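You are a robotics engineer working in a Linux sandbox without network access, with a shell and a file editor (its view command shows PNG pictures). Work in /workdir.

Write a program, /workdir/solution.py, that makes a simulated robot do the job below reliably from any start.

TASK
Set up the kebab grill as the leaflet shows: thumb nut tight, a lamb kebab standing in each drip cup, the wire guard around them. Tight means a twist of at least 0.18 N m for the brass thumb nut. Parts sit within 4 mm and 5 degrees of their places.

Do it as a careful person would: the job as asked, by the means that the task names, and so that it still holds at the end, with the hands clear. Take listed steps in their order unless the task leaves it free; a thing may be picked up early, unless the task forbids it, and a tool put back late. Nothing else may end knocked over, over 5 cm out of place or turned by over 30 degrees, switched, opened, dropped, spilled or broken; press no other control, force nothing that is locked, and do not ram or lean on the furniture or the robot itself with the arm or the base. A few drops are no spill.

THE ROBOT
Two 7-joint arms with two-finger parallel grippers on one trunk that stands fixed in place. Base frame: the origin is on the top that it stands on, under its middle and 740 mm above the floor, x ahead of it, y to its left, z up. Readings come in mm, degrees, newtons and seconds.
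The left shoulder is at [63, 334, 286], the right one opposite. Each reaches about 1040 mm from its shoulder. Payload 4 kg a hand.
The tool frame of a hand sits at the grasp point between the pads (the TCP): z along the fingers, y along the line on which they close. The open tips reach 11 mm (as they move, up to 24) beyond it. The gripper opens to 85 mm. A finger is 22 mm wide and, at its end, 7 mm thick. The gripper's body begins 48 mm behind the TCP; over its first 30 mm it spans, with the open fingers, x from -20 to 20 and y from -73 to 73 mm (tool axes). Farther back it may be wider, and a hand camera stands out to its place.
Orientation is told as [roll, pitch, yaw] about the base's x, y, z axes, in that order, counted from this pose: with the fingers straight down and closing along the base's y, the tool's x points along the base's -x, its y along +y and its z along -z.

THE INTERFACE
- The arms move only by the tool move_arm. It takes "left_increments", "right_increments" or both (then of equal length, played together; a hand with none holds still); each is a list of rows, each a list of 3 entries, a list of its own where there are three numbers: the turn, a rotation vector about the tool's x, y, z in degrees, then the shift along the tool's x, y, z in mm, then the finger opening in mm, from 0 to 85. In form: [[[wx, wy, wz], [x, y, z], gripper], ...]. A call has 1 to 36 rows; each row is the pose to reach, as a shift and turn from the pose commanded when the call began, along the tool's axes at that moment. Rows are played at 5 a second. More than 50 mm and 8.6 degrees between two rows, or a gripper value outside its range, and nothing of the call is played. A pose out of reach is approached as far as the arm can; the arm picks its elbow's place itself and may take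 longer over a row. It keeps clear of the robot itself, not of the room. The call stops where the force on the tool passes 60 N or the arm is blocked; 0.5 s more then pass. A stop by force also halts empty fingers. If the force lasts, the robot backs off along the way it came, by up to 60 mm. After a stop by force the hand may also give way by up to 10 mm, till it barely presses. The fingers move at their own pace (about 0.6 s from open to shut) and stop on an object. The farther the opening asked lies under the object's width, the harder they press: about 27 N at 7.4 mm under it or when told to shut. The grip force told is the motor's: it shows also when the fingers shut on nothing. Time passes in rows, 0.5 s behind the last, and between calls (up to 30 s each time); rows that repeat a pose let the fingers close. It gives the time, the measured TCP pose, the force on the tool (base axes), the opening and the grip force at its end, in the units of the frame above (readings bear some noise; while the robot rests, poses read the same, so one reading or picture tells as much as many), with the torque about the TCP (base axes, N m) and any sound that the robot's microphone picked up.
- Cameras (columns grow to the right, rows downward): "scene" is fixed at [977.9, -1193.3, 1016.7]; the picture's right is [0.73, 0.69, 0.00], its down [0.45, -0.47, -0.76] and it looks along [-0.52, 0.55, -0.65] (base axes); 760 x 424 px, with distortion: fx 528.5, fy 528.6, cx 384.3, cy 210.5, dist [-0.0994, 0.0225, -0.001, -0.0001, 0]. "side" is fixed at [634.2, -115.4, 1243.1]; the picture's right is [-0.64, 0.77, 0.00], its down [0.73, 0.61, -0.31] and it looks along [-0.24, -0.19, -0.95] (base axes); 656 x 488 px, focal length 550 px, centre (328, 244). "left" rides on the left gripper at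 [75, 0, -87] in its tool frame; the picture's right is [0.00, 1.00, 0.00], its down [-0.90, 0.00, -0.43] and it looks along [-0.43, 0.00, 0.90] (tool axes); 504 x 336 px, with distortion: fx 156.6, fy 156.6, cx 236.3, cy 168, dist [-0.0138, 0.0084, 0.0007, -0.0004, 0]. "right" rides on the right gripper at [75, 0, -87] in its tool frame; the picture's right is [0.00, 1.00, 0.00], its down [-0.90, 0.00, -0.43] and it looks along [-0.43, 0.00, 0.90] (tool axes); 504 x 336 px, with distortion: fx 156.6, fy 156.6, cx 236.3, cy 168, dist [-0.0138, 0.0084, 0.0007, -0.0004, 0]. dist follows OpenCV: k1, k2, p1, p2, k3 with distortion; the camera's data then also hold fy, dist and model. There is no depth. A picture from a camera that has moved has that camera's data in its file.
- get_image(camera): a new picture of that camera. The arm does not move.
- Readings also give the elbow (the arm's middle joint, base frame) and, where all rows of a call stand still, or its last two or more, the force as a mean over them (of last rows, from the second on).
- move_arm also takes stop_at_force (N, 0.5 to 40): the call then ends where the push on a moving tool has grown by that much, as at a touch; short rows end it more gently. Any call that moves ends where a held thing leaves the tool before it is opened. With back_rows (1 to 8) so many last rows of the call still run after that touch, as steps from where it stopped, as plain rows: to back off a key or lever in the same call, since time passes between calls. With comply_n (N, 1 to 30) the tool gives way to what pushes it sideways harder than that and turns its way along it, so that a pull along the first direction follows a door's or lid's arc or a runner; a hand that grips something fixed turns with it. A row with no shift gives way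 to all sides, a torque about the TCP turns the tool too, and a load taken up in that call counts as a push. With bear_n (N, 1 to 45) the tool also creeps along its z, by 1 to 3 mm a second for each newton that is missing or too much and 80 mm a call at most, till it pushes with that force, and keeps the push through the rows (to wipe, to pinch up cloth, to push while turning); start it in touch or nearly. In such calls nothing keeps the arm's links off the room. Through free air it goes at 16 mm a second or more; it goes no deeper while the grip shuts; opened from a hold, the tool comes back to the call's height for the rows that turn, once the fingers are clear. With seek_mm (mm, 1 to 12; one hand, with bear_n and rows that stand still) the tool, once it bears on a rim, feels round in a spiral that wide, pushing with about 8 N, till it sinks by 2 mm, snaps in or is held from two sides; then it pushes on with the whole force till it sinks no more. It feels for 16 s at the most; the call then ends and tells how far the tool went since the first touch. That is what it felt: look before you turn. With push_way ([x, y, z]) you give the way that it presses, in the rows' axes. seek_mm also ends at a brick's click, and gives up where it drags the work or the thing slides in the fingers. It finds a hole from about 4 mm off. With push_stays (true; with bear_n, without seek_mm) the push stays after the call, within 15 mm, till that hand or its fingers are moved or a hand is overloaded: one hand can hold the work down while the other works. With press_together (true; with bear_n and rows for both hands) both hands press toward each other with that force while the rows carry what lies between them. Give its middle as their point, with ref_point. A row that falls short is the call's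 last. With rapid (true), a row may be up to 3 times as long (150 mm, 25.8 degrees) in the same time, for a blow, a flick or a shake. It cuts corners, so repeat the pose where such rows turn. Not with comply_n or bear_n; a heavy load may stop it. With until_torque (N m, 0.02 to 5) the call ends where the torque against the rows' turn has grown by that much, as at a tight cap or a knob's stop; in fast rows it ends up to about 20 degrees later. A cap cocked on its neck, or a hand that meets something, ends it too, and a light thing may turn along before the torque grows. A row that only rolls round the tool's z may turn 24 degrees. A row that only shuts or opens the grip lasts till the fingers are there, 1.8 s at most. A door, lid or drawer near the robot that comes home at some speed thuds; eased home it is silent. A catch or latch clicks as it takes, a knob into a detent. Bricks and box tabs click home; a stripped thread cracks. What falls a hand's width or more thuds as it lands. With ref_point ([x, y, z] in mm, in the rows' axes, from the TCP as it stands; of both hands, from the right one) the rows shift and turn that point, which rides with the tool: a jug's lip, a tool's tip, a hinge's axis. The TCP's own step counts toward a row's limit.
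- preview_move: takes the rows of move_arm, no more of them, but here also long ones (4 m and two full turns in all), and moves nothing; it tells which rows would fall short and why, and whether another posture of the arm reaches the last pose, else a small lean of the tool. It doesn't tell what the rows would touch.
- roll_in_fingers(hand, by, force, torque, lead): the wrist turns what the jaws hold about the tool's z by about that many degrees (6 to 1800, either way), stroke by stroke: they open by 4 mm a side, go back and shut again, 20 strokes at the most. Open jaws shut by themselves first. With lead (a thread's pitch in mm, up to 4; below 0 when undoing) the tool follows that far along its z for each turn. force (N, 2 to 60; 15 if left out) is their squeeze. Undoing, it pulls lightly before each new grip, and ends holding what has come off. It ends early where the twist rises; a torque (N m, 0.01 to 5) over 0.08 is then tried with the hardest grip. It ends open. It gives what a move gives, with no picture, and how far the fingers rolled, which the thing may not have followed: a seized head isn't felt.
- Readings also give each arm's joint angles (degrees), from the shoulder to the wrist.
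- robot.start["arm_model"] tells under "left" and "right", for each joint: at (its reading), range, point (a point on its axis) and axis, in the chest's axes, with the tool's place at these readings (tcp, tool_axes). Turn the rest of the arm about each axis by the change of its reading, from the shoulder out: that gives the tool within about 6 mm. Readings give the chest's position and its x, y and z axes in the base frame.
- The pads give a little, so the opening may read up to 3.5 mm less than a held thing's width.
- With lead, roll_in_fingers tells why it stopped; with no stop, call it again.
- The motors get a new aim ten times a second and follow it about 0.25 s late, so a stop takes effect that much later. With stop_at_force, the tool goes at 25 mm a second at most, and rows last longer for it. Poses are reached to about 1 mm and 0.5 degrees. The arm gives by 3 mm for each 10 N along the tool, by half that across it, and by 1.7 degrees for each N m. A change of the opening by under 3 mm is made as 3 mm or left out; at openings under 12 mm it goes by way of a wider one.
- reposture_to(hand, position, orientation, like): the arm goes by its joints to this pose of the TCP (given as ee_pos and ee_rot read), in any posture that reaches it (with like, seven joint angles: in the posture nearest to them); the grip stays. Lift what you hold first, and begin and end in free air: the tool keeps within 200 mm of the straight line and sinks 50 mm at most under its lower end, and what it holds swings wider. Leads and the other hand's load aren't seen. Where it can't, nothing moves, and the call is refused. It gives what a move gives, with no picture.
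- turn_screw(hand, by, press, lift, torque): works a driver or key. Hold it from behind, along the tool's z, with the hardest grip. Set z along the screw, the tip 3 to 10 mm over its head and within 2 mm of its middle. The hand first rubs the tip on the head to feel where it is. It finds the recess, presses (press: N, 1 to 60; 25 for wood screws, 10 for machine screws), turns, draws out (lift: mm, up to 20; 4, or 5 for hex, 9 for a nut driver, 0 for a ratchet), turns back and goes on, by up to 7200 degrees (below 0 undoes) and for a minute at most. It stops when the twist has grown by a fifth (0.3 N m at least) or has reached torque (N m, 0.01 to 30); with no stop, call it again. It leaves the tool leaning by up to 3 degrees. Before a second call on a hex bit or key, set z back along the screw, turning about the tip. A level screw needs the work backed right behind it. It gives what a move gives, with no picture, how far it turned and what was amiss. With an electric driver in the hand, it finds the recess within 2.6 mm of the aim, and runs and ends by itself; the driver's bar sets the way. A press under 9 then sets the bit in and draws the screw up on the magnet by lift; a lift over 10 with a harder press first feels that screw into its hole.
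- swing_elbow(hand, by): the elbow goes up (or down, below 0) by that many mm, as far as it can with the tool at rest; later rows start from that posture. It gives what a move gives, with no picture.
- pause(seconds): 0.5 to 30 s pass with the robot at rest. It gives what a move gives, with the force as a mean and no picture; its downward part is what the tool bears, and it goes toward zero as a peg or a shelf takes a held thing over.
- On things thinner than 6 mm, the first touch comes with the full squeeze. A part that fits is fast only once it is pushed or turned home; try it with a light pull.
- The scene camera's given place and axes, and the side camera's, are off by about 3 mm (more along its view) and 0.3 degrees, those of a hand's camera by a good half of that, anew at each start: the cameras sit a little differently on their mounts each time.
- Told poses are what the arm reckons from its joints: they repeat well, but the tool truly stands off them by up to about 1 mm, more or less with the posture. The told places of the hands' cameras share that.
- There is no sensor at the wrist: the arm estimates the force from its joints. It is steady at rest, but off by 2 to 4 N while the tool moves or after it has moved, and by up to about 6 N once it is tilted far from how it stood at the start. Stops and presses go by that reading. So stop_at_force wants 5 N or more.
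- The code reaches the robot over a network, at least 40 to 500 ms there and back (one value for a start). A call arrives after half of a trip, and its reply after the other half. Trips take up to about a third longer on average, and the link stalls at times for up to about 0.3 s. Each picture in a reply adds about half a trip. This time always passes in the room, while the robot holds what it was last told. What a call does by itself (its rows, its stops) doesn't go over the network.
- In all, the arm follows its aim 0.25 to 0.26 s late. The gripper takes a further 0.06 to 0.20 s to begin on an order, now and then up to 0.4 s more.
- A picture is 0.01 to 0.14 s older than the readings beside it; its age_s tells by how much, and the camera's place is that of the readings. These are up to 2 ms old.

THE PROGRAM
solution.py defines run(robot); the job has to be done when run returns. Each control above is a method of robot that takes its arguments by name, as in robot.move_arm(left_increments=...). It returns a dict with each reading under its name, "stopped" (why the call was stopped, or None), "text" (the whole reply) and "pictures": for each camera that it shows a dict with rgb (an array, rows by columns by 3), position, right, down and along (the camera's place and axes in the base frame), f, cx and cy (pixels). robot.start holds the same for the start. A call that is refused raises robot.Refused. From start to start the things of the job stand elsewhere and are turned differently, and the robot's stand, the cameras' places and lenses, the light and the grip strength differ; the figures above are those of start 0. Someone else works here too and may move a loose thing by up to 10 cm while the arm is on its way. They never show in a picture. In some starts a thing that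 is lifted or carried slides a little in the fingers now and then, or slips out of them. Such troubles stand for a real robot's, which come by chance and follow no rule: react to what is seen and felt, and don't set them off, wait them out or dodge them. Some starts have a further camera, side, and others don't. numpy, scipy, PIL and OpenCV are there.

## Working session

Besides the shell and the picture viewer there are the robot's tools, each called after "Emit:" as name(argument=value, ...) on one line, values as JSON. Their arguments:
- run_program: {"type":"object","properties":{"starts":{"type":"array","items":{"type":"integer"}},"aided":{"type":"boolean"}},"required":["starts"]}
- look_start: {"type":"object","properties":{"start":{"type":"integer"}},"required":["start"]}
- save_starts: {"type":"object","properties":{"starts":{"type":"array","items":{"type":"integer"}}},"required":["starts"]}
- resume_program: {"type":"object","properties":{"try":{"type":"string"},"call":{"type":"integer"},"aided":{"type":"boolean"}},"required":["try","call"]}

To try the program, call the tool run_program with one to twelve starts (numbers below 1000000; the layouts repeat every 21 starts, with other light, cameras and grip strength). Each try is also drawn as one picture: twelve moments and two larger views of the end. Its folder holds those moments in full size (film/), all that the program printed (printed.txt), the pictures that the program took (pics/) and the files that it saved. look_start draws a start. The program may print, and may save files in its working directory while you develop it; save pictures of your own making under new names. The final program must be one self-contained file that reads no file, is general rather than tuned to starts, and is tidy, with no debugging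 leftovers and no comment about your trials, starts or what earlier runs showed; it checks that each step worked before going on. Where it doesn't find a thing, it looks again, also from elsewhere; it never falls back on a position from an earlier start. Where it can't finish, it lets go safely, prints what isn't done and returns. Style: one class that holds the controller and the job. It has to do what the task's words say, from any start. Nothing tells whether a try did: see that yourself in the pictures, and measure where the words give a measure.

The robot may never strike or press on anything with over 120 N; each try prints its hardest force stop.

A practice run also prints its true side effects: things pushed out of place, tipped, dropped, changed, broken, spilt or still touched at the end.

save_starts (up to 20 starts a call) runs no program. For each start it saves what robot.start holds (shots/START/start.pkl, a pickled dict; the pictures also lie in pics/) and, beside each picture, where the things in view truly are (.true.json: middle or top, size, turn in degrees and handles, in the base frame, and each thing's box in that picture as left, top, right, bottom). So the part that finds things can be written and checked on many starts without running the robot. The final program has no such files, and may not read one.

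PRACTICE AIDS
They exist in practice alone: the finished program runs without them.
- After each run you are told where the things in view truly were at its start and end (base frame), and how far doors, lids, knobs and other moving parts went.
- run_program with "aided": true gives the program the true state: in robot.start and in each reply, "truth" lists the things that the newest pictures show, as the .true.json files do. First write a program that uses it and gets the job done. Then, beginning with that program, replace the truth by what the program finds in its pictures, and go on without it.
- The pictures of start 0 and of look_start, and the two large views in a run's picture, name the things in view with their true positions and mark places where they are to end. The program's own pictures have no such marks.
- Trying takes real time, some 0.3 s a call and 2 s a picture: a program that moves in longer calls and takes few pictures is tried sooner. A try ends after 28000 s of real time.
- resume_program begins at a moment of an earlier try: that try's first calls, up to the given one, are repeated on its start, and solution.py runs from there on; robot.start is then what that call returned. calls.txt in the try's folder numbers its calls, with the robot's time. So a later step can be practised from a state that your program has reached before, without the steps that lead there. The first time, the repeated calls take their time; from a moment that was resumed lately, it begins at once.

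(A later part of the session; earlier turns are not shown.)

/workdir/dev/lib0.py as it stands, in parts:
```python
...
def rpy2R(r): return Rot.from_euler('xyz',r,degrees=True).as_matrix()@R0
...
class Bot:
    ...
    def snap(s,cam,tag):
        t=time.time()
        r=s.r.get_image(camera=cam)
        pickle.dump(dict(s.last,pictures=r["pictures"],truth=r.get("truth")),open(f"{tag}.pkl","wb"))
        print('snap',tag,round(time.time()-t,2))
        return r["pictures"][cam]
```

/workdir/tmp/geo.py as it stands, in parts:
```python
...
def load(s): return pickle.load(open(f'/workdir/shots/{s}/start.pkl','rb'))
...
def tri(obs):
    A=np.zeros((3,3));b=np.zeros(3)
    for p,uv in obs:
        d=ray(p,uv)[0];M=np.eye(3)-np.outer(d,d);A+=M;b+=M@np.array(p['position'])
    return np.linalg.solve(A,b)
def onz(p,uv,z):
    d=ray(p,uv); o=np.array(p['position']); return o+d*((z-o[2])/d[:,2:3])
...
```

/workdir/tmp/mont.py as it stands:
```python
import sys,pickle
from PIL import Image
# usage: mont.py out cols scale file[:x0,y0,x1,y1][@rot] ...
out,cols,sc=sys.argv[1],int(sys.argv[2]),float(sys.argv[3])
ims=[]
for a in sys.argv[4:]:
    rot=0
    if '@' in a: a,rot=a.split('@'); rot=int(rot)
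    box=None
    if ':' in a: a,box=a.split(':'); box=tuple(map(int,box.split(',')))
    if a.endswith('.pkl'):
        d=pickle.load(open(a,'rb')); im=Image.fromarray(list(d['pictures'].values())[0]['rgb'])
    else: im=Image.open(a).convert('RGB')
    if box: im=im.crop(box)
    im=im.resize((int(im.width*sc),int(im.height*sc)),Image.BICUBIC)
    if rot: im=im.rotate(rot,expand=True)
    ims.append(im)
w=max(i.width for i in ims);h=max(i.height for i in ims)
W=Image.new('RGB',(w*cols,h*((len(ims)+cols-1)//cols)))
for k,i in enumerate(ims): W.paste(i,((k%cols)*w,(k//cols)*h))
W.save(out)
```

View /workdir/tmp/a.png

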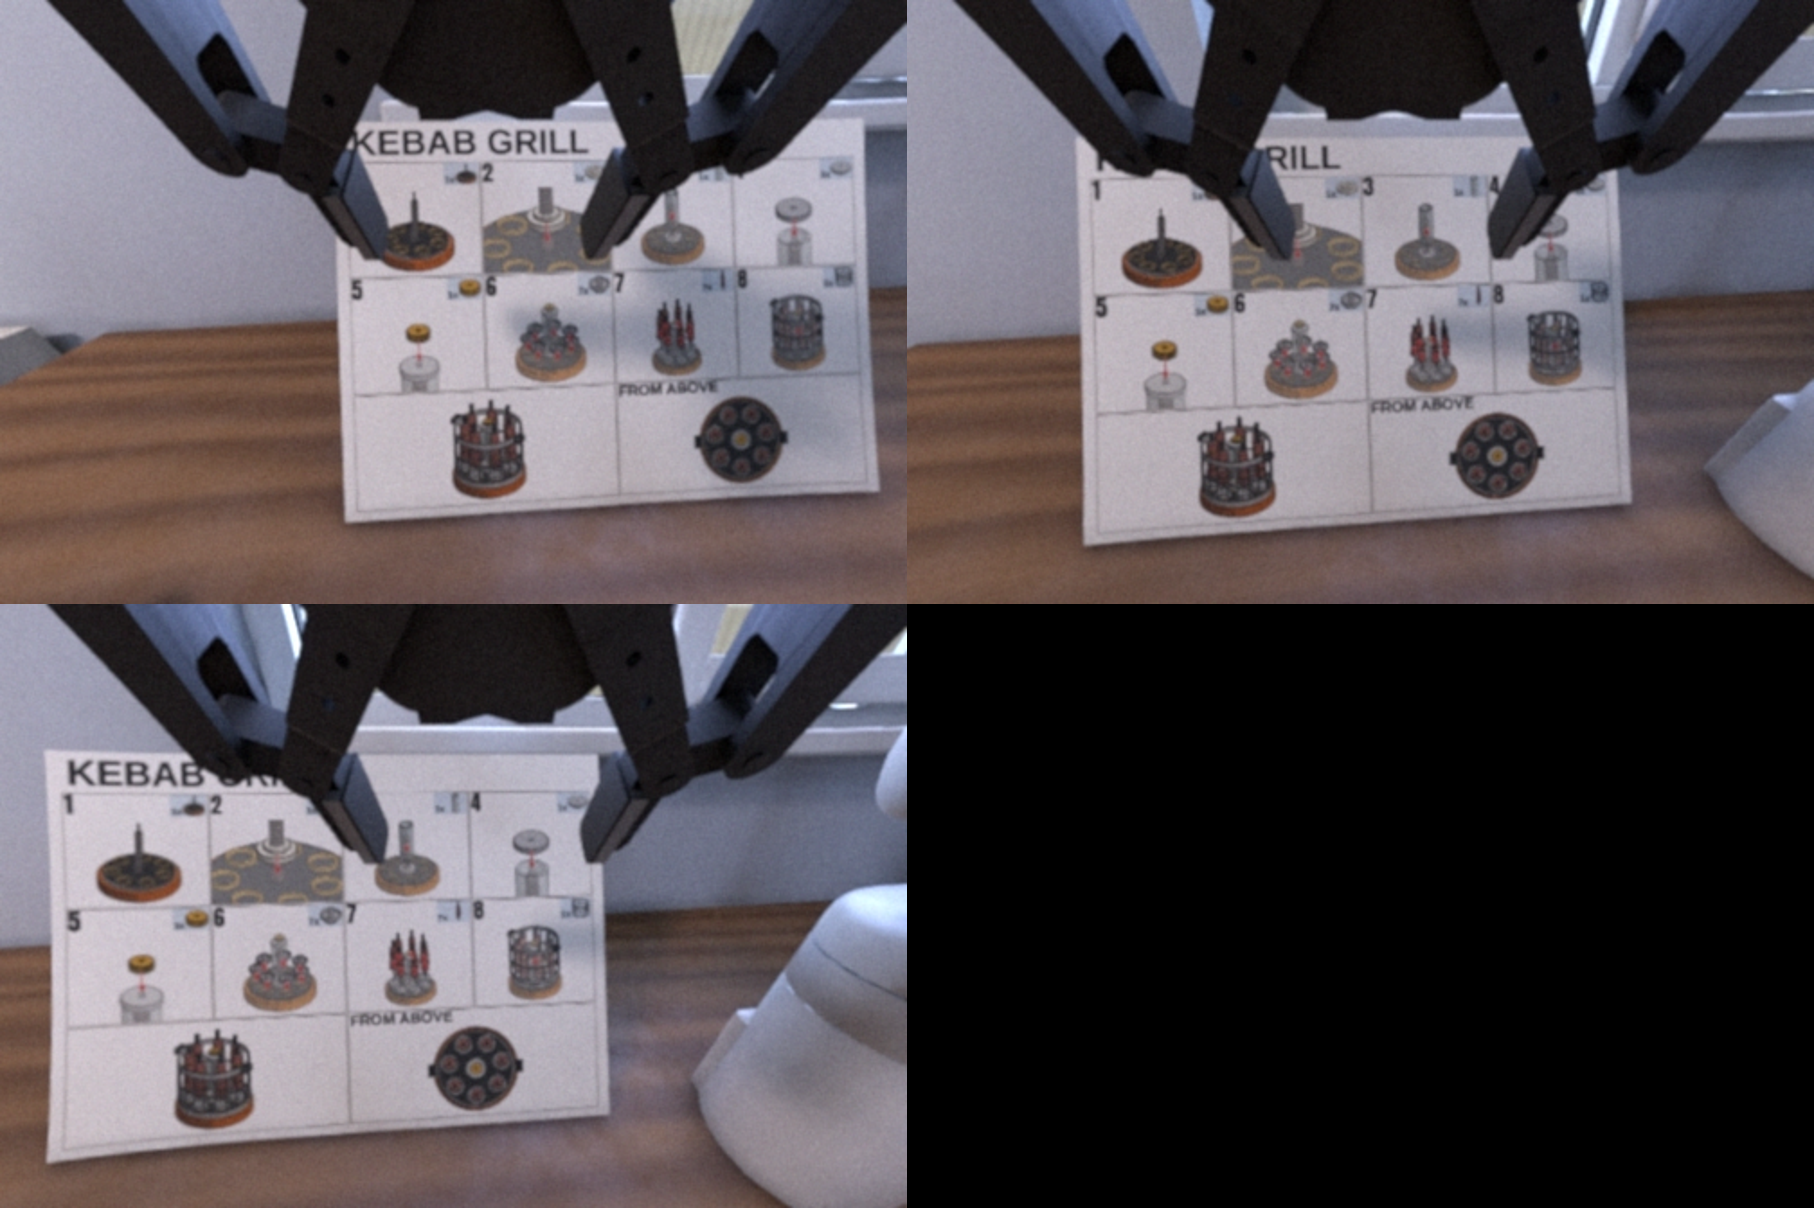

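View /workdir/tmp/b.png

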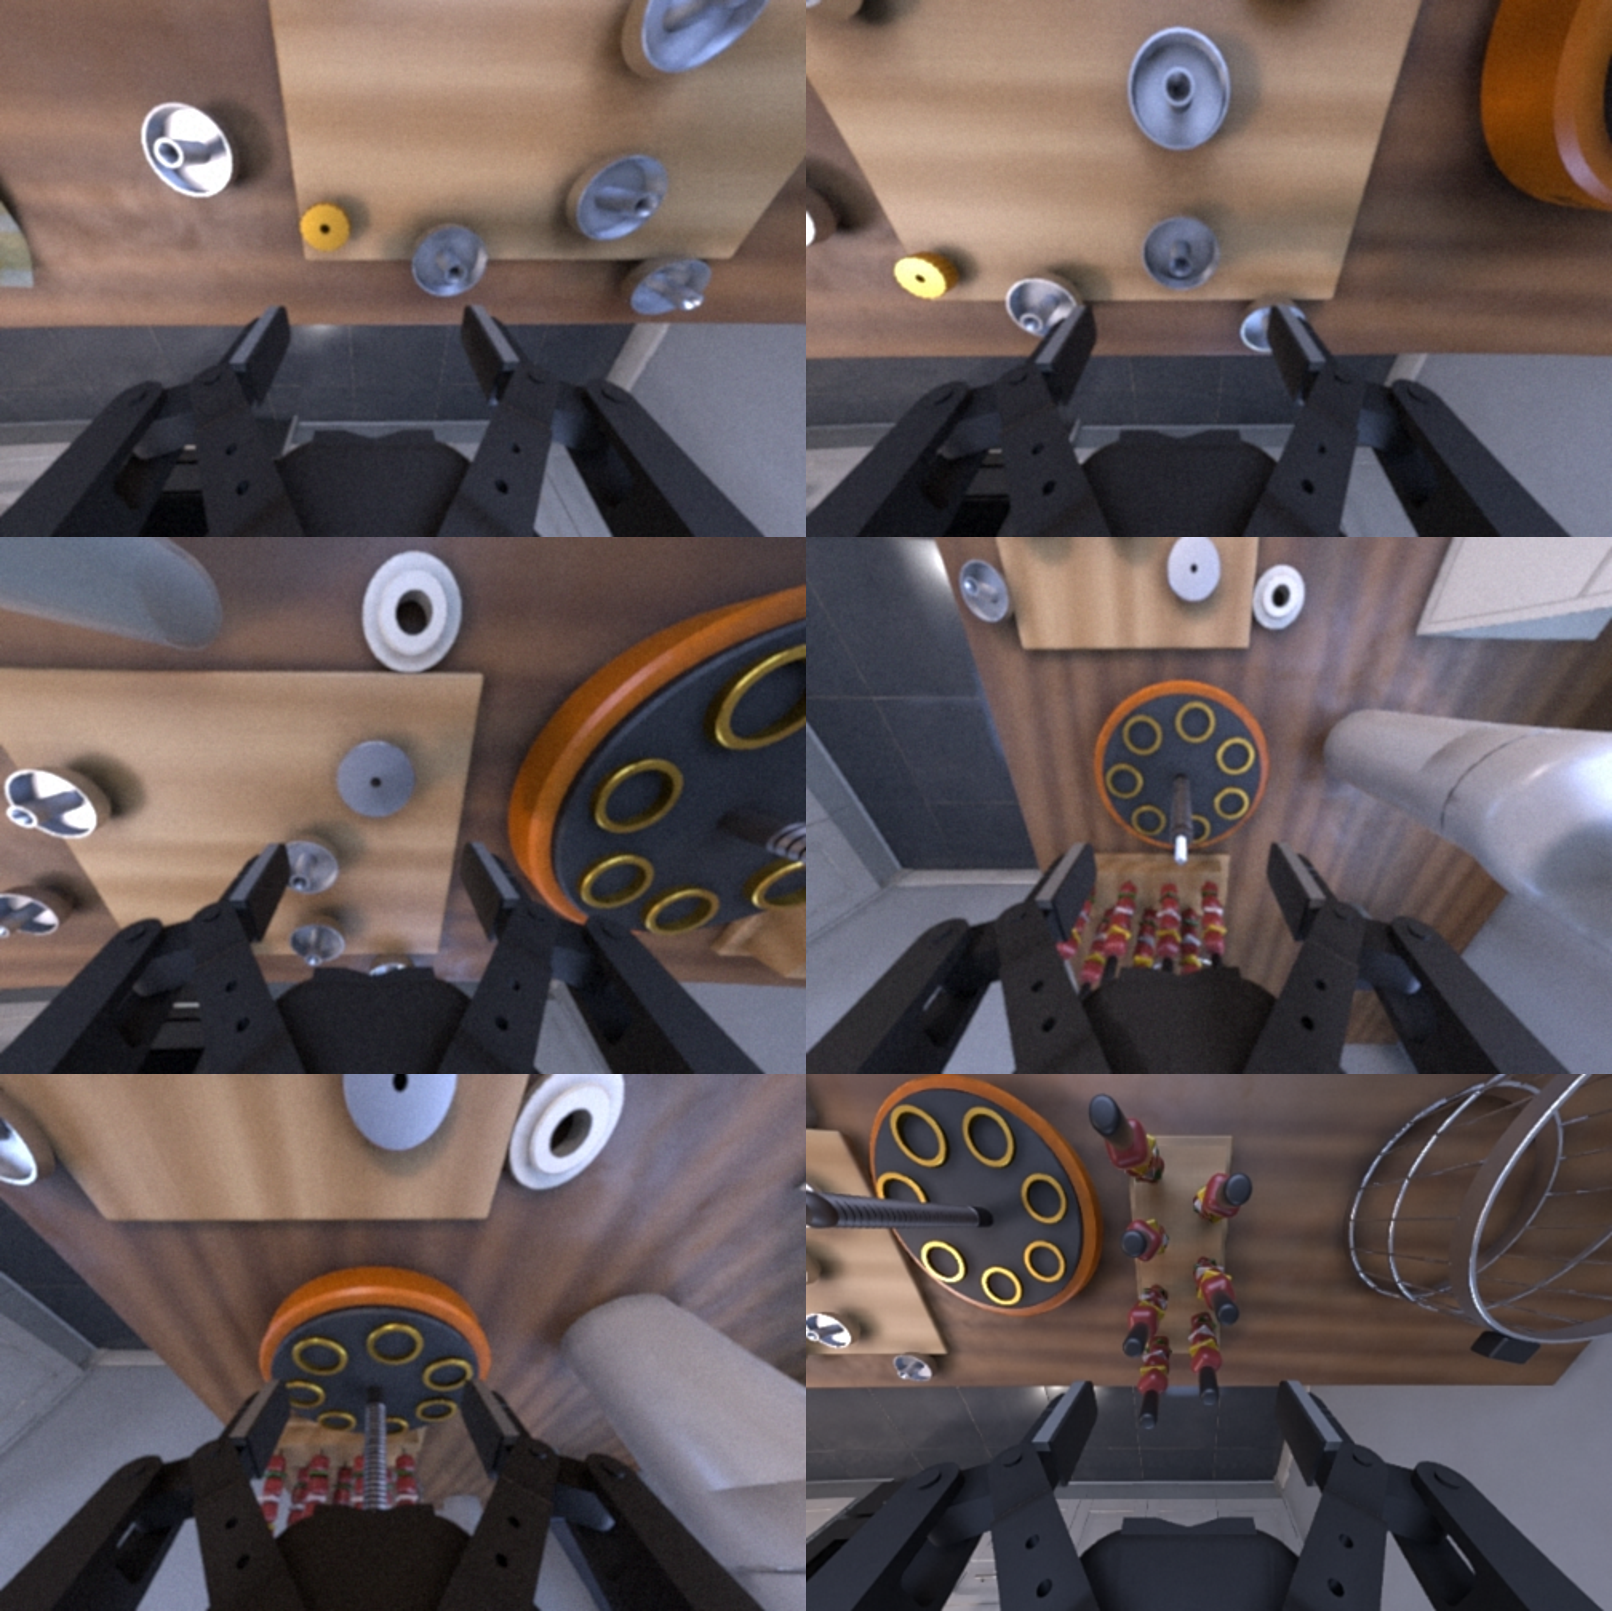

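View /workdir/tmp/c.png

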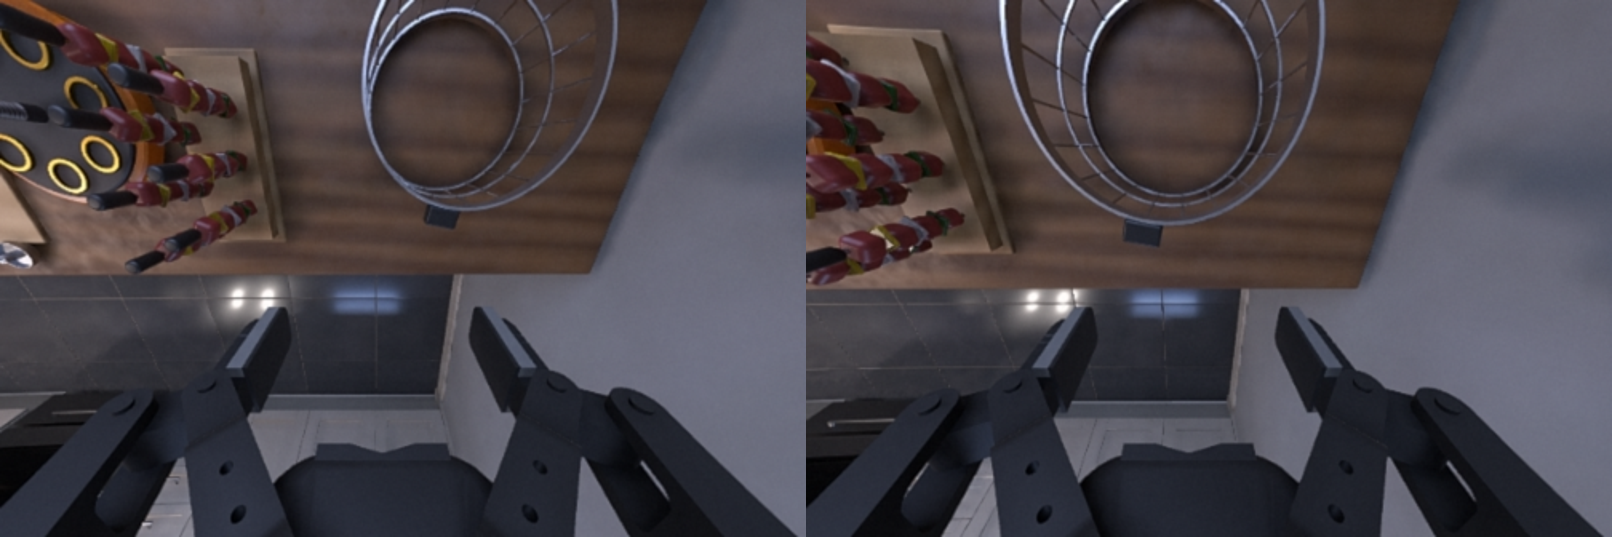

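```bash
cd /workdir; cat > tmp/t1.py <<'E'
import sys; sys.path.insert(0,'tmp')
from geo import *
def L(n): return list(pickle.load(open(f'runs/004_start1/{n}.pkl','rb'))['pictures'].values())[0]
nut,cup,cap,b1,b3,k1,g1,g2=map(L,'nut cup cap base1 base3 keb1 guard1 guard2'.split())
s=1.6
print('nut',tri([(nut,(325/s,229/s)),(cup,((921-806)/s,278/s))]))
print('cup7',onz(cup,((1179-806)/s,88/s),44))
print('seats',onz(b1,[((x-806)/s,(y-537)/s) for x,y in [(1124,780),(1142,733),(1196,720),(1236,755),(1230,802),(1148,821)]],44)-[295,-300,0])
print('tab',tri([(g1,(442/s,217/s)),(g2,((1143-806)/s,234/s))]))
print(onz(g2,[((1088-806)/s,95/s),((1262-806)/s,95/s),((1175-806)/s,195/s)],10))
print(onz(k1,[((x-806)/s,(y-1074)/s) for x,y in [(1104,1112),(1238,1188),(1136,1242),(1228,1312),(1134,1346),(1209,1395),(1148,1420)]],190))
E
python3 tmp/t1.py
```

```text
nut [ 444.15208213 -722.40151648   23.55776084]
cup7 [[ 347.44050304 -554.93577096   44.        ]]
seats [[ 73.41452322   1.46034621  44.        ]
 [ 47.52933135 -54.08240192  44.        ]
 [-12.65742144 -67.89396615  44.        ]
 [-59.89811478 -29.04823476  44.        ]
 [-57.53674196  31.04233391  44.        ]
 [ 47.84090314  58.25621497  44.        ]]
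tab [393.67529258 165.81299555 148.13201831]
[[273.52518179  90.99238753  10.        ]
 [273.65782895 288.89390729  10.        ]
 [384.55985043 188.17274323  10.        ]]
[[ 256.35628735 -133.84542354  190.        ]
 [ 284.56920703  -73.47322415  190.        ]
 [ 308.7041724  -124.39861128  190.        ]
 [ 346.935034    -73.75815406  190.        ]
 [ 369.02228585 -130.66128679  190.        ]
 [ 406.63816035  -82.40035161  190.        ]
 [ 428.91912796 -125.75199984  190.        ]]
```

View /workdir/runs/004_start1/film.png

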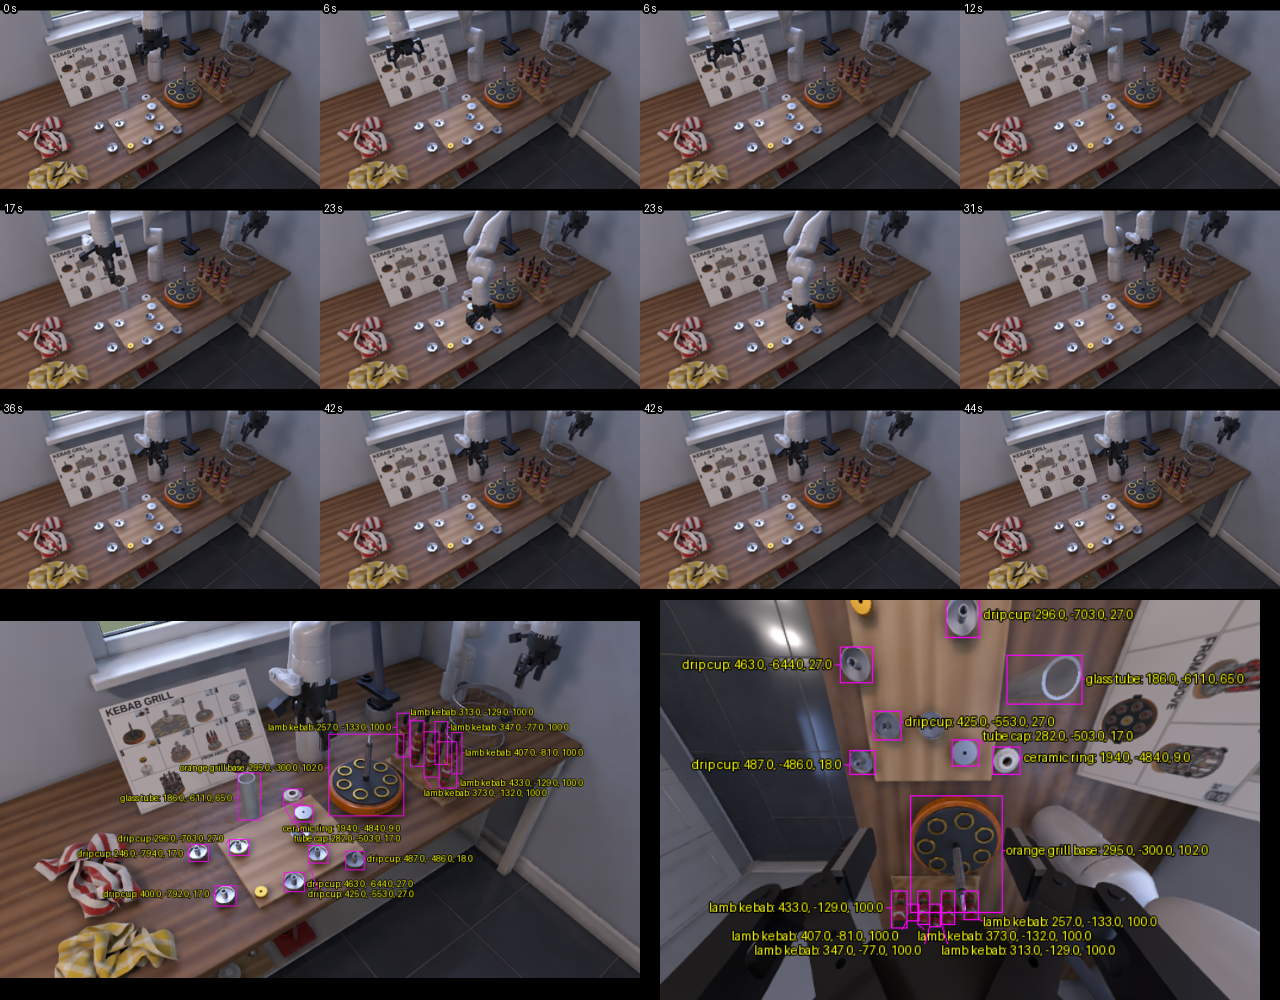

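```bash
cd /workdir; python3 -c "
import sys; sys.path.insert(0,'tmp')
from geo import *
d=load(13); P=d['pictures']
print(onz(P['scene'],[(1133-760,252)],20))
"
cat > solution.py <<'E'
import sys, os
def run(robot):
    sys.path.insert(0,'/workdir/dev')
    from lib0 import Bot, rpy2R, Rot, np
    b=Bot(robot)
    def ori(yaw,tilt):
        return rpy2R([0,0,yaw])@Rot.from_euler('y',-tilt,degrees=True).as_matrix()
    def cam(h,c,yaw,tilt,tag,via=None):
        R=ori(yaw,tilt); p=np.array(c)-R@[75,0,-87]
        b.go(h,(via or [])+[(p,R)])
        b.snap(h,tag)
    b.go('left',[([420,100,350],[0,0,45]),([420,100,330],ori(90,-30)),([420,0,300],ori(90,-90))])
    b.go('right',[([450,-520,300],[0,0,90])])
    def show(xy,z,op,tag,zs=375,put=True,yaw=90):
        b.go('right',[([*xy,300],[0,0,yaw]),([*xy,z+60],None)],grip=op)
        b.snap('right',tag+'_pre')
        b.go('right',[([*xy,z],None)],step=15)
        b.go('right',[([*xy,z],None)]*5,grip=0)
        b.go('right',[([*xy,330],None),([420,-300,zs],[0,0,90]),([420,-110,zs],None)])
        b.snap('right',tag+'_held')
        b.go('left',[([420,-70,280],None)])
        b.snap('left',tag+'_side')
        b.go('left',[([420,-80,250],None)])
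        b.snap('left',tag+'_below')
        b.go('left',[([420,0,300],None)])
        b.go('right',[([420,-300,zs],None),([*xy,330],[0,0,yaw]),([*xy,z+20],None)])
        b.go('right',[([*xy,z],None)],step=10)
        b.go('right',[([*xy,z],None)]*4,grip=op)
        b.go('right',[([*xy,300],None)])
    show((315,-479),33.5,75,'ring')
    show((279,-550),33.5,70,'cap')
    show((443,-627),56,35,'cup',385)
    b.go('right',[([400,-640,200],[0,0,0])])
    b.snap('right','nut1')
    b.go('right',[([400,-600,120],[0,0,0])])
    b.snap('right','nut2')
    b.go('right',[([450,-560,300],[0,0,0])])
E
```

```text
[[ 336.93703953 -614.96948211   20.        ]]
```

Emit:
run_program(starts=[13], aided=true)

```text
start 13: the program ran to its end; ended at 94 s after 56 calls; force stops 0; side effects: none; picture: runs/005_start13/film.png
truly, at the start (base frame, mm): orange grill base middle [345.0, -300.0, 102.0], turned 90.0 degrees; ceramic ring middle [315.0, -479.0, 19.0], turned 90.0 degrees; glass tube middle [362.0, -693.0, 75.0], turned -137.0 degrees; tube cap middle [279.0, -550.0, 17.0], turned 163.0 degrees; drip cup middle [233.0, -630.0, 17.0], turned 138.0 degrees; lamb kebab middle [483.0, -129.0, 100.0], turned 90.0 degrees; drip cup middle [443.0, -627.0, 27.0], turned -139.0 degrees; lamb kebab middle [423.0, -132.0, 100.0], turned 140.0 degrees; drip cup middle [509.0, -557.0, 27.0], turned -88.0 degrees; lamb kebab middle [363.0, -129.0, 100.0], turned -170.0 degrees; drip cup middle [533.0, -486.0, 22.0], turned -129.0 degrees; lamb kebab middle [307.0, -133.0, 100.0], turned -120.0 degrees; drip cup middle [477.0, -728.0, 27.0], turned 1.0 degrees; lamb kebab middle [457.0, -81.0, 100.0], turned -70.0 degrees; drip cup middle [327.0, -781.0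, 17.0], turned 70.0 degrees; lamb kebab middle [397.0, -77.0, 100.0], turned -20.0 degrees
truly, at the end (base frame, mm): orange grill base middle [345.0, -300.0, 102.0], turned 90.0 degrees; ceramic ring middle [314.0, -480.0, 19.0], turned 90.0 degrees; glass tube middle [362.0, -693.0, 75.0], turned -137.0 degrees; tube cap middle [350.0, -554.0, 17.0], turned 163.0 degrees; drip cup middle [233.0, -630.0, 17.0], turned 138.0 degrees; lamb kebab middle [483.0, -129.0, 100.0], turned 90.0 degrees; drip cup middle [443.0, -627.0, 27.0], turned -151.0 degrees; lamb kebab middle [423.0, -132.0, 100.0], turned 140.0 degrees; drip cup middle [509.0, -557.0, 27.0], turned -88.0 degrees; lamb kebab middle [363.0, -129.0, 100.0], turned -170.0 degrees; drip cup middle [533.0, -486.0, 22.0], turned -130.0 degrees; lamb kebab middle [307.0, -133.0, 100.0], turned -120.0 degrees; drip cup middle [477.0, -728.0, 27.0], turned 1.0 degrees; lamb kebab middle [457.0, -81.0, 100.0], turned -70.0 degrees; drip cup middle [327.0, -781.0, 17.0], turned 70.0 degrees; lamb kebab middle [397.0, -77.0, 100.0], turned -20.0 degrees
ped None []
move right 20 real 6.37
move right 1 real 1.59
 left [420.3, -0.4, 299.7] [-92.2, 89.9, -2.4] F [1.3, 6.9, -2.2] T [-0.78, -0.11, -0.22] op 85.1 0.2 q [-0.1, 41.4, -4.5, 123.1, -92.1, 86.3, 164.8]
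 right [443.7, -626.9, 75.9] [0.2, -0.4, 89.8] F [0.2, 0.5, 0.0] T [0.01, -0.03, 0.03] op 11.8 28.3 q [-21.2, 41.3, 26.6, 97.0, -23.8, 47.8, -31.8]
   t 81.7 stopped None []
move right 2 real 1.19
 left [420.3, -0.5, 299.7] [-94.2, 89.9, -4.3] F [1.2, 7.0, -2.2] T [-0.79, -0.11, -0.21] op 85.1 0.0 q [-0.1, 41.4, -4.5, 123.1, -92.1, 86.3, 164.7]
 right [443.2, -627.1, 55.8] [0.1, -0.3, 89.8] F [0.5, -0.4, 0.5] T [0.07, 0.21, 0.04] op 11.8 27.8 q [-21.9, 43.2, 25.6, 97.8, -24.9, 45.0, -30.8]
   t 82.7 stopped None []
move right 4 real 1.55
 left [420.3, -0.5, 299.7] [-95.1, 89.9, -5.3] F [1.2, 6.9, -2.2] T [-0.77, -0.11, -0.21] op 85.1 0.1 q [-0.1, 41.4, -4.5, 123.1, -92.1, 86.3, 164.7]
 right [443.1, -627.2, 56.0] [0.1, -0.3, 89.8] F [0.6, -0.5, 0.9] T [0.08, 0.23, 0.04] op 35.1 0.1 q [-21.9, 43.2, 25.6, 97.9, -24.9, 45.0, -30.8]
   t 84.7 stopped None []
move right 7 real 2.33
 left [420.3, -0.5, 299.7] [-94.8, 89.9, -5.0] F [1.2, 7.1, -2.2] T [-0.78, -0.11, -0.21] op 85.1 0.0 q [-0.1, 41.4, -4.5, 123.1, -92.1, 86.3, 164.7]
 right [443.1, -626.7, 299.5] [0.2, -0.4, 89.8] F [-0.9, -1.1, 0.6] T [0.11, -0.34, -0.07] op 35.1 0.1 q [-18.1, 26.5, 32.4, 76.6, -14.2, 81.1, -40.2]
   t 87.4 stopped None []
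move right 12 real 4.2
 left [420.4, -0.4, 299.6] [-95.5, 89.9, -5.7] F [1.3, 6.9, -2.2] T [-0.78, -0.11, -0.22] op 85.1 0.0 q [-0.2, 41.4, -4.5, 123.1, -92.1, 86.3, 164.7]
 right [400.1, -640.0, 200.0] [-0.1, -0.2, 0.1] F [-0.7, -0.4, 1.6] T [0.15, -0.1, -0.17] op 35.1 0.1 q [-8.3, 33.2, 53.8, 94.6, -28.9, 66.9, -110.6]
   t 91.1 stopped None []
snap nut1 0.99
move right 3 real 0.98
 left [420.3, -0.4, 299.7] [-94.2, 89.9, -4.4] F [1.3, 7.0, -2.2] T [-0.78, -0.11, -0.21] op 85.1 0.0 q [-0.2, 41.4, -4.5, 123.1, -92.1, 86.3, 164.7]
 right [399.3, -599.9, 120.8] [-0.2, -0.2, 0.1] F [-1.3, -0.8, 0.3] T [0.2, -0.25, 0.0] op 35.1 0.1 q [-5.7, 36.8, 49.9, 106.2, -34.8, 53.3, -108.2]
   t 92.4 stopped None []
snap nut2 1.37
move right 5 real 1.26
 left [420.4, -0.5, 299.6] [-95.9, 89.9, -6.2] F [1.3, 7.1, -2.1] T [-0.77, -0.11, -0.21] op 85.1 0.0 q [-0.2, 41.4, -4.5, 123.0, -92.1, 86.3, 164.7]
 right [450.3, -559.9, 299.5] [0.0, 0.0, 0.1] F [0.1, -0.8, 0.5] T [-0.01, -0.18, -0.05] op 35.1 0.1 q [6.0, 27.1, 57.8, 84.0, -22.9, 81.5, -127.5]
   t 94.2 stopped None []
```

```bash
cd /workdir; R=runs/005_start13; python3 tmp/mont.py tmp/a.png 4 0.95 $R/{ring,cap,cup}_{pre,held,side,below}.pkl $R/nut1.pkl $R/nut2.pkl; grep -v '^ left' $R/printed.txt | grep '^ right' | cut -c1-200
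```

```text
 right [452.5, -517.7, 281.8] [0.0, 0.0, 0.0] F [0.3, -0.1, 0.0] T [0.01, 0.05, 0.03] op 85.1 0.2 q [1.5, 20.8, 38.7, 89.6, -13.3, 74.3, -141.1]
 right [450.0, -520.3, 300.2] [0.2, 0.0, 89.8] F [0.0, 0.5, 0.4] T [-0.1, -0.11, -0.1] op 85.1 0.1 q [-11.1, 18.2, 21.0, 86.6, -6.5, 76.5, -57.6]
 right [314.6, -479.4, 92.7] [-0.2, 0.1, 90.3] F [1.1, -0.4, 0.6] T [0.14, 0.16, 0.19] op 75.1 0.0 q [-16.3, 20.7, 18.0, 132.1, -13.3, 28.6, -44.7]
 right [316.4, -479.0, 33.5] [-0.1, 0.1, 90.2] F [0.5, -1.0, 1.5] T [0.11, -0.11, -0.09] op 75.1 0.1 q [-22.6, 30.9, 10.4, 134.8, -20.2, 15.6, -38.7]
 right [314.9, -478.4, 33.3] [-0.1, 0.0, 90.3] F [0.2, -0.7, 0.6] T [0.08, -0.08, -0.11] op 49.6 27.3 q [-22.8, 30.9, 10.2, 135.0, -20.3, 15.3, -38.5]
 right [420.4, -111.3, 375.5] [-0.1, 0.2, 89.8] F [-0.9, -0.4, 0.1] T [0.05, -0.07, -0.06] op 49.6 27.6 q [28.4, 14.9, -3.8, 76.5, 1.2, 88.6, -122.4]
 right [420.5, -111.4, 375.2] [-0.1, 0.2, 89.8] F [-1.1, -0.3, -0.1] T [0.03, -0.09, -0.09] op 49.6 27.8 q [28.4, 14.9, -3.8, 76.6, 1.2, 88.6, -122.4]
 right [420.4, -111.3, 375.4] [-0.1, 0.2, 89.8] F [-1.1, -0.2, -0.2] T [0.02, -0.1, -0.08] op 49.6 28.2 q [28.4, 14.9, -3.8, 76.6, 1.2, 88.6, -122.4]
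 right [420.4, -111.3, 375.4] [-0.1, 0.2, 89.8] F [-1.0, -0.2, 0.0] T [0.03, -0.07, -0.08] op 49.6 27.7 q [28.4, 14.9, -3.8, 76.6, 1.2, 88.6, -122.4]
 right [316.6, -476.9, 52.5] [-0.1, 0.0, 89.8] F [-0.3, 0.5, -0.6] T [-0.22, -0.2, -0.06] op 49.6 27.9 q [-19.6, 27.6, 13.8, 134.1, -19.1, 20.0, -40.2]
 right [314.4, -478.9, 33.2] [-0.1, 0.0, 89.8] F [-0.1, -0.2, 2.5] T [-0.11, -0.25, -0.15] op 49.6 27.4 q [-22.6, 30.9, 10.7, 135.0, -21.1, 15.5, -38.0]
 right [314.0, -479.2, 33.1] [-0.1, 0.0, 90.3] F [0.2, -1.0, 1.5] T [0.01, -0.19, -0.09] op 74.7 0.2 q [-22.8, 30.9, 10.5, 135.0, -20.9, 15.5, -37.6]
 right [315.7, -479.8, 300.5] [-0.2, 0.0, 90.4] F [0.0, -1.4, 0.2] T [0.27, -0.09, -0.21] op 74.7 0.2 q [-6.6, -1.2, 23.8, 109.0, 0.4, 72.0, -59.4]
 right [277.4, -549.6, 93.6] [0.4, -0.3, 89.9] F [-0.5, -1.0, -0.2] T [0.08, -0.05, 0.1] op 69.9 0.1 q [-24.7, 22.9, 26.7, 129.3, -19.1, 31.9, -24.1]
 right [280.0, -549.5, 33.2] [0.2, -0.3, 89.9] F [0.0, -1.0, 2.1] T [0.07, 0.12, 0.06] op 69.9 0.3 q [-32.4, 32.3, 17.1, 131.9, -28.1, 19.6, -16.3]
 right [278.9, -550.2, 33.9] [0.1, -0.3, 89.4] F [-0.1, -0.2, 0.4] T [-0.01, 0.12, 0.04] op 0.0 22.1 q [-32.7, 32.1, 17.1, 132.0, -28.3, 19.6, -16.3]
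 right [419.9, -110.3, 375.2] [-0.1, -0.2, 90.2] F [0.5, -1.5, -0.3] T [0.25, -0.01, 0.08] op 0.0 22.7 q [29.7, 14.7, -2.0, 76.8, 0.4, 88.4, -121.4]
 right [420.0, -110.7, 375.4] [-0.1, -0.2, 90.2] F [0.8, -1.7, -0.2] T [0.27, 0.04, 0.08] op 0.0 23.0 q [29.6, 14.7, -2.0, 76.8, 0.3, 88.3, -121.4]
 right [420.0, -110.6, 375.4] [-0.1, -0.2, 90.2] F [0.6, -1.4, -0.5] T [0.23, -0.01, 0.08] op 0.0 22.5 q [29.6, 14.7, -2.0, 76.8, 0.3, 88.3, -121.4]
 right [419.9, -110.6, 375.4] [-0.1, -0.3, 90.2] F [0.7, -1.5, -0.3] T [0.25, 0.01, 0.07] op 0.0 22.4 q [29.6, 14.7, -2.0, 76.8, 0.3, 88.3, -121.3]
 right [279.4, -550.2, 55.2] [0.0, 0.2, 89.8] F [-0.2, -0.3, 0.8] T [0.06, 0.01, -0.18] op 0.0 22.7 q [-29.4, 28.6, 20.8, 131.6, -25.1, 23.2, -19.1]
 right [279.3, -549.2, 33.8] [0.0, 0.1, 89.8] F [0.0, 0.4, 4.7] T [0.0, -0.01, 0.07] op 0.0 17.9 q [-32.6, 32.0, 16.7, 132.4, -28.1, 18.7, -16.5]
 right [278.1, -551.1, 32.9] [-0.3, 0.3, 89.8] F [0.8, 0.7, 0.5] T [-0.16, 0.2, 0.07] op 69.9 0.1 q [-33.7, 32.0, 15.9, 132.7, -28.4, 17.9, -15.6]
 right [279.8, -550.1, 300.6] [-0.2, 0.4, 89.9] F [-0.7, 0.2, -0.3] T [0.01, -0.22, -0.13] op 69.9 0.1 q [-12.7, 0.5, 33.1, 107.4, -0.1, 71.7, -44.3]
 right [442.6, -626.8, 115.7] [0.1, -0.1, 89.8] F [-0.5, -0.3, 2.0] T [0.11, -0.06, -0.09] op 34.8 0.0 q [-20.6, 37.3, 27.2, 95.3, -20.4, 52.5, -34.5]
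 right [442.9, -626.6, 55.0] [0.2, -0.1, 89.8] F [0.4, 0.5, 1.3] T [-0.19, 0.04, 0.06] op 34.8 0.1 q [-22.4, 43.0, 24.4, 98.1, -23.7, 44.4, -31.9]
 right [443.4, -627.4, 56.1] [0.2, -0.1, 89.8] F [0.1, 0.7, 0.6] T [-0.23, 0.01, -0.03] op 11.8 27.7 q [-22.4, 42.9, 24.5, 97.9, -23.7, 44.6, -31.9]
 right [419.6, -109.7, 384.5] [0.0, 0.1, 90.2] F [-0.7, -1.8, 0.9] T [0.25, -0.21, -0.09] op 11.8 27.6 q [39.1, 14.7, 10.7, 75.2, -2.6, 90.4, -118.5]
 right [419.6, -109.8, 384.5] [0.0, 0.1, 90.2] F [-0.8, -2.2, 0.6] T [0.3, -0.21, -0.09] op 11.8 27.6 q [39.0, 14.7, 10.7, 75.2, -2.6, 90.4, -118.5]
 right [419.6, -109.7, 384.7] [0.0, 0.1, 90.2] F [-0.9, -2.2, 0.9] T [0.3, -0.21, -0.1] op 11.8 27.7 q [39.0, 14.7, 10.7, 75.2, -2.6, 90.4, -118.5]
 right [419.6, -109.8, 384.6] [0.0, 0.1, 90.2] F [-0.6, -2.1, 0.9] T [0.29, -0.17, -0.09] op 11.8 27.8 q [39.0, 14.7, 10.7, 75.2, -2.6, 90.4, -118.5]
 right [443.7, -626.9, 75.9] [0.2, -0.4, 89.8] F [0.2, 0.5, 0.0] T [0.01, -0.03, 0.03] op 11.8 28.3 q [-21.2, 41.3, 26.6, 97.0, -23.8, 47.8, -31.8]
 right [443.2, -627.1, 55.8] [0.1, -0.3, 89.8] F [0.5, -0.4, 0.5] T [0.07, 0.21, 0.04] op 11.8 27.8 q [-21.9, 43.2, 25.6, 97.8, -24.9, 45.0, -30.8]
 right [443.1, -627.2, 56.0] [0.1, -0.3, 89.8] F [0.6, -0.5, 0.9] T [0.08, 0.23, 0.04] op 35.1 0.1 q [-21.9, 43.2, 25.6, 97.9, -24.9, 45.0, -30.8]
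 right [443.1, -626.7, 299.5] [0.2, -0.4, 89.8] F [-0.9, -1.1, 0.6] T [0.11, -0.34, -0.07] op 35.1 0.1 q [-18.1, 26.5, 32.4, 76.6, -14.2, 81.1, -40.2]
 right [400.1, -640.0, 200.0] [-0.1, -0.2, 0.1] F [-0.7, -0.4, 1.6] T [0.15, -0.1, -0.17] op 35.1 0.1 q [-8.3, 33.2, 53.8, 94.6, -28.9, 66.9, -110.6]
 right [399.3, -599.9, 120.8] [-0.2, -0.2, 0.1] F [-1.3, -0.8, 0.3] T [0.2, -0.25, 0.0] op 35.1 0.1 q [-5.7, 36.8, 49.9, 106.2, -34.8, 53.3, -108.2]
 right [450.3, -559.9, 299.5] [0.0, 0.0, 0.1] F [0.1, -0.8, 0.5] T [-0.01, -0.18, -0.05] op 35.1 0.1 q [6.0, 27.1, 57.8, 84.0, -22.9, 81.5, -127.5]
```

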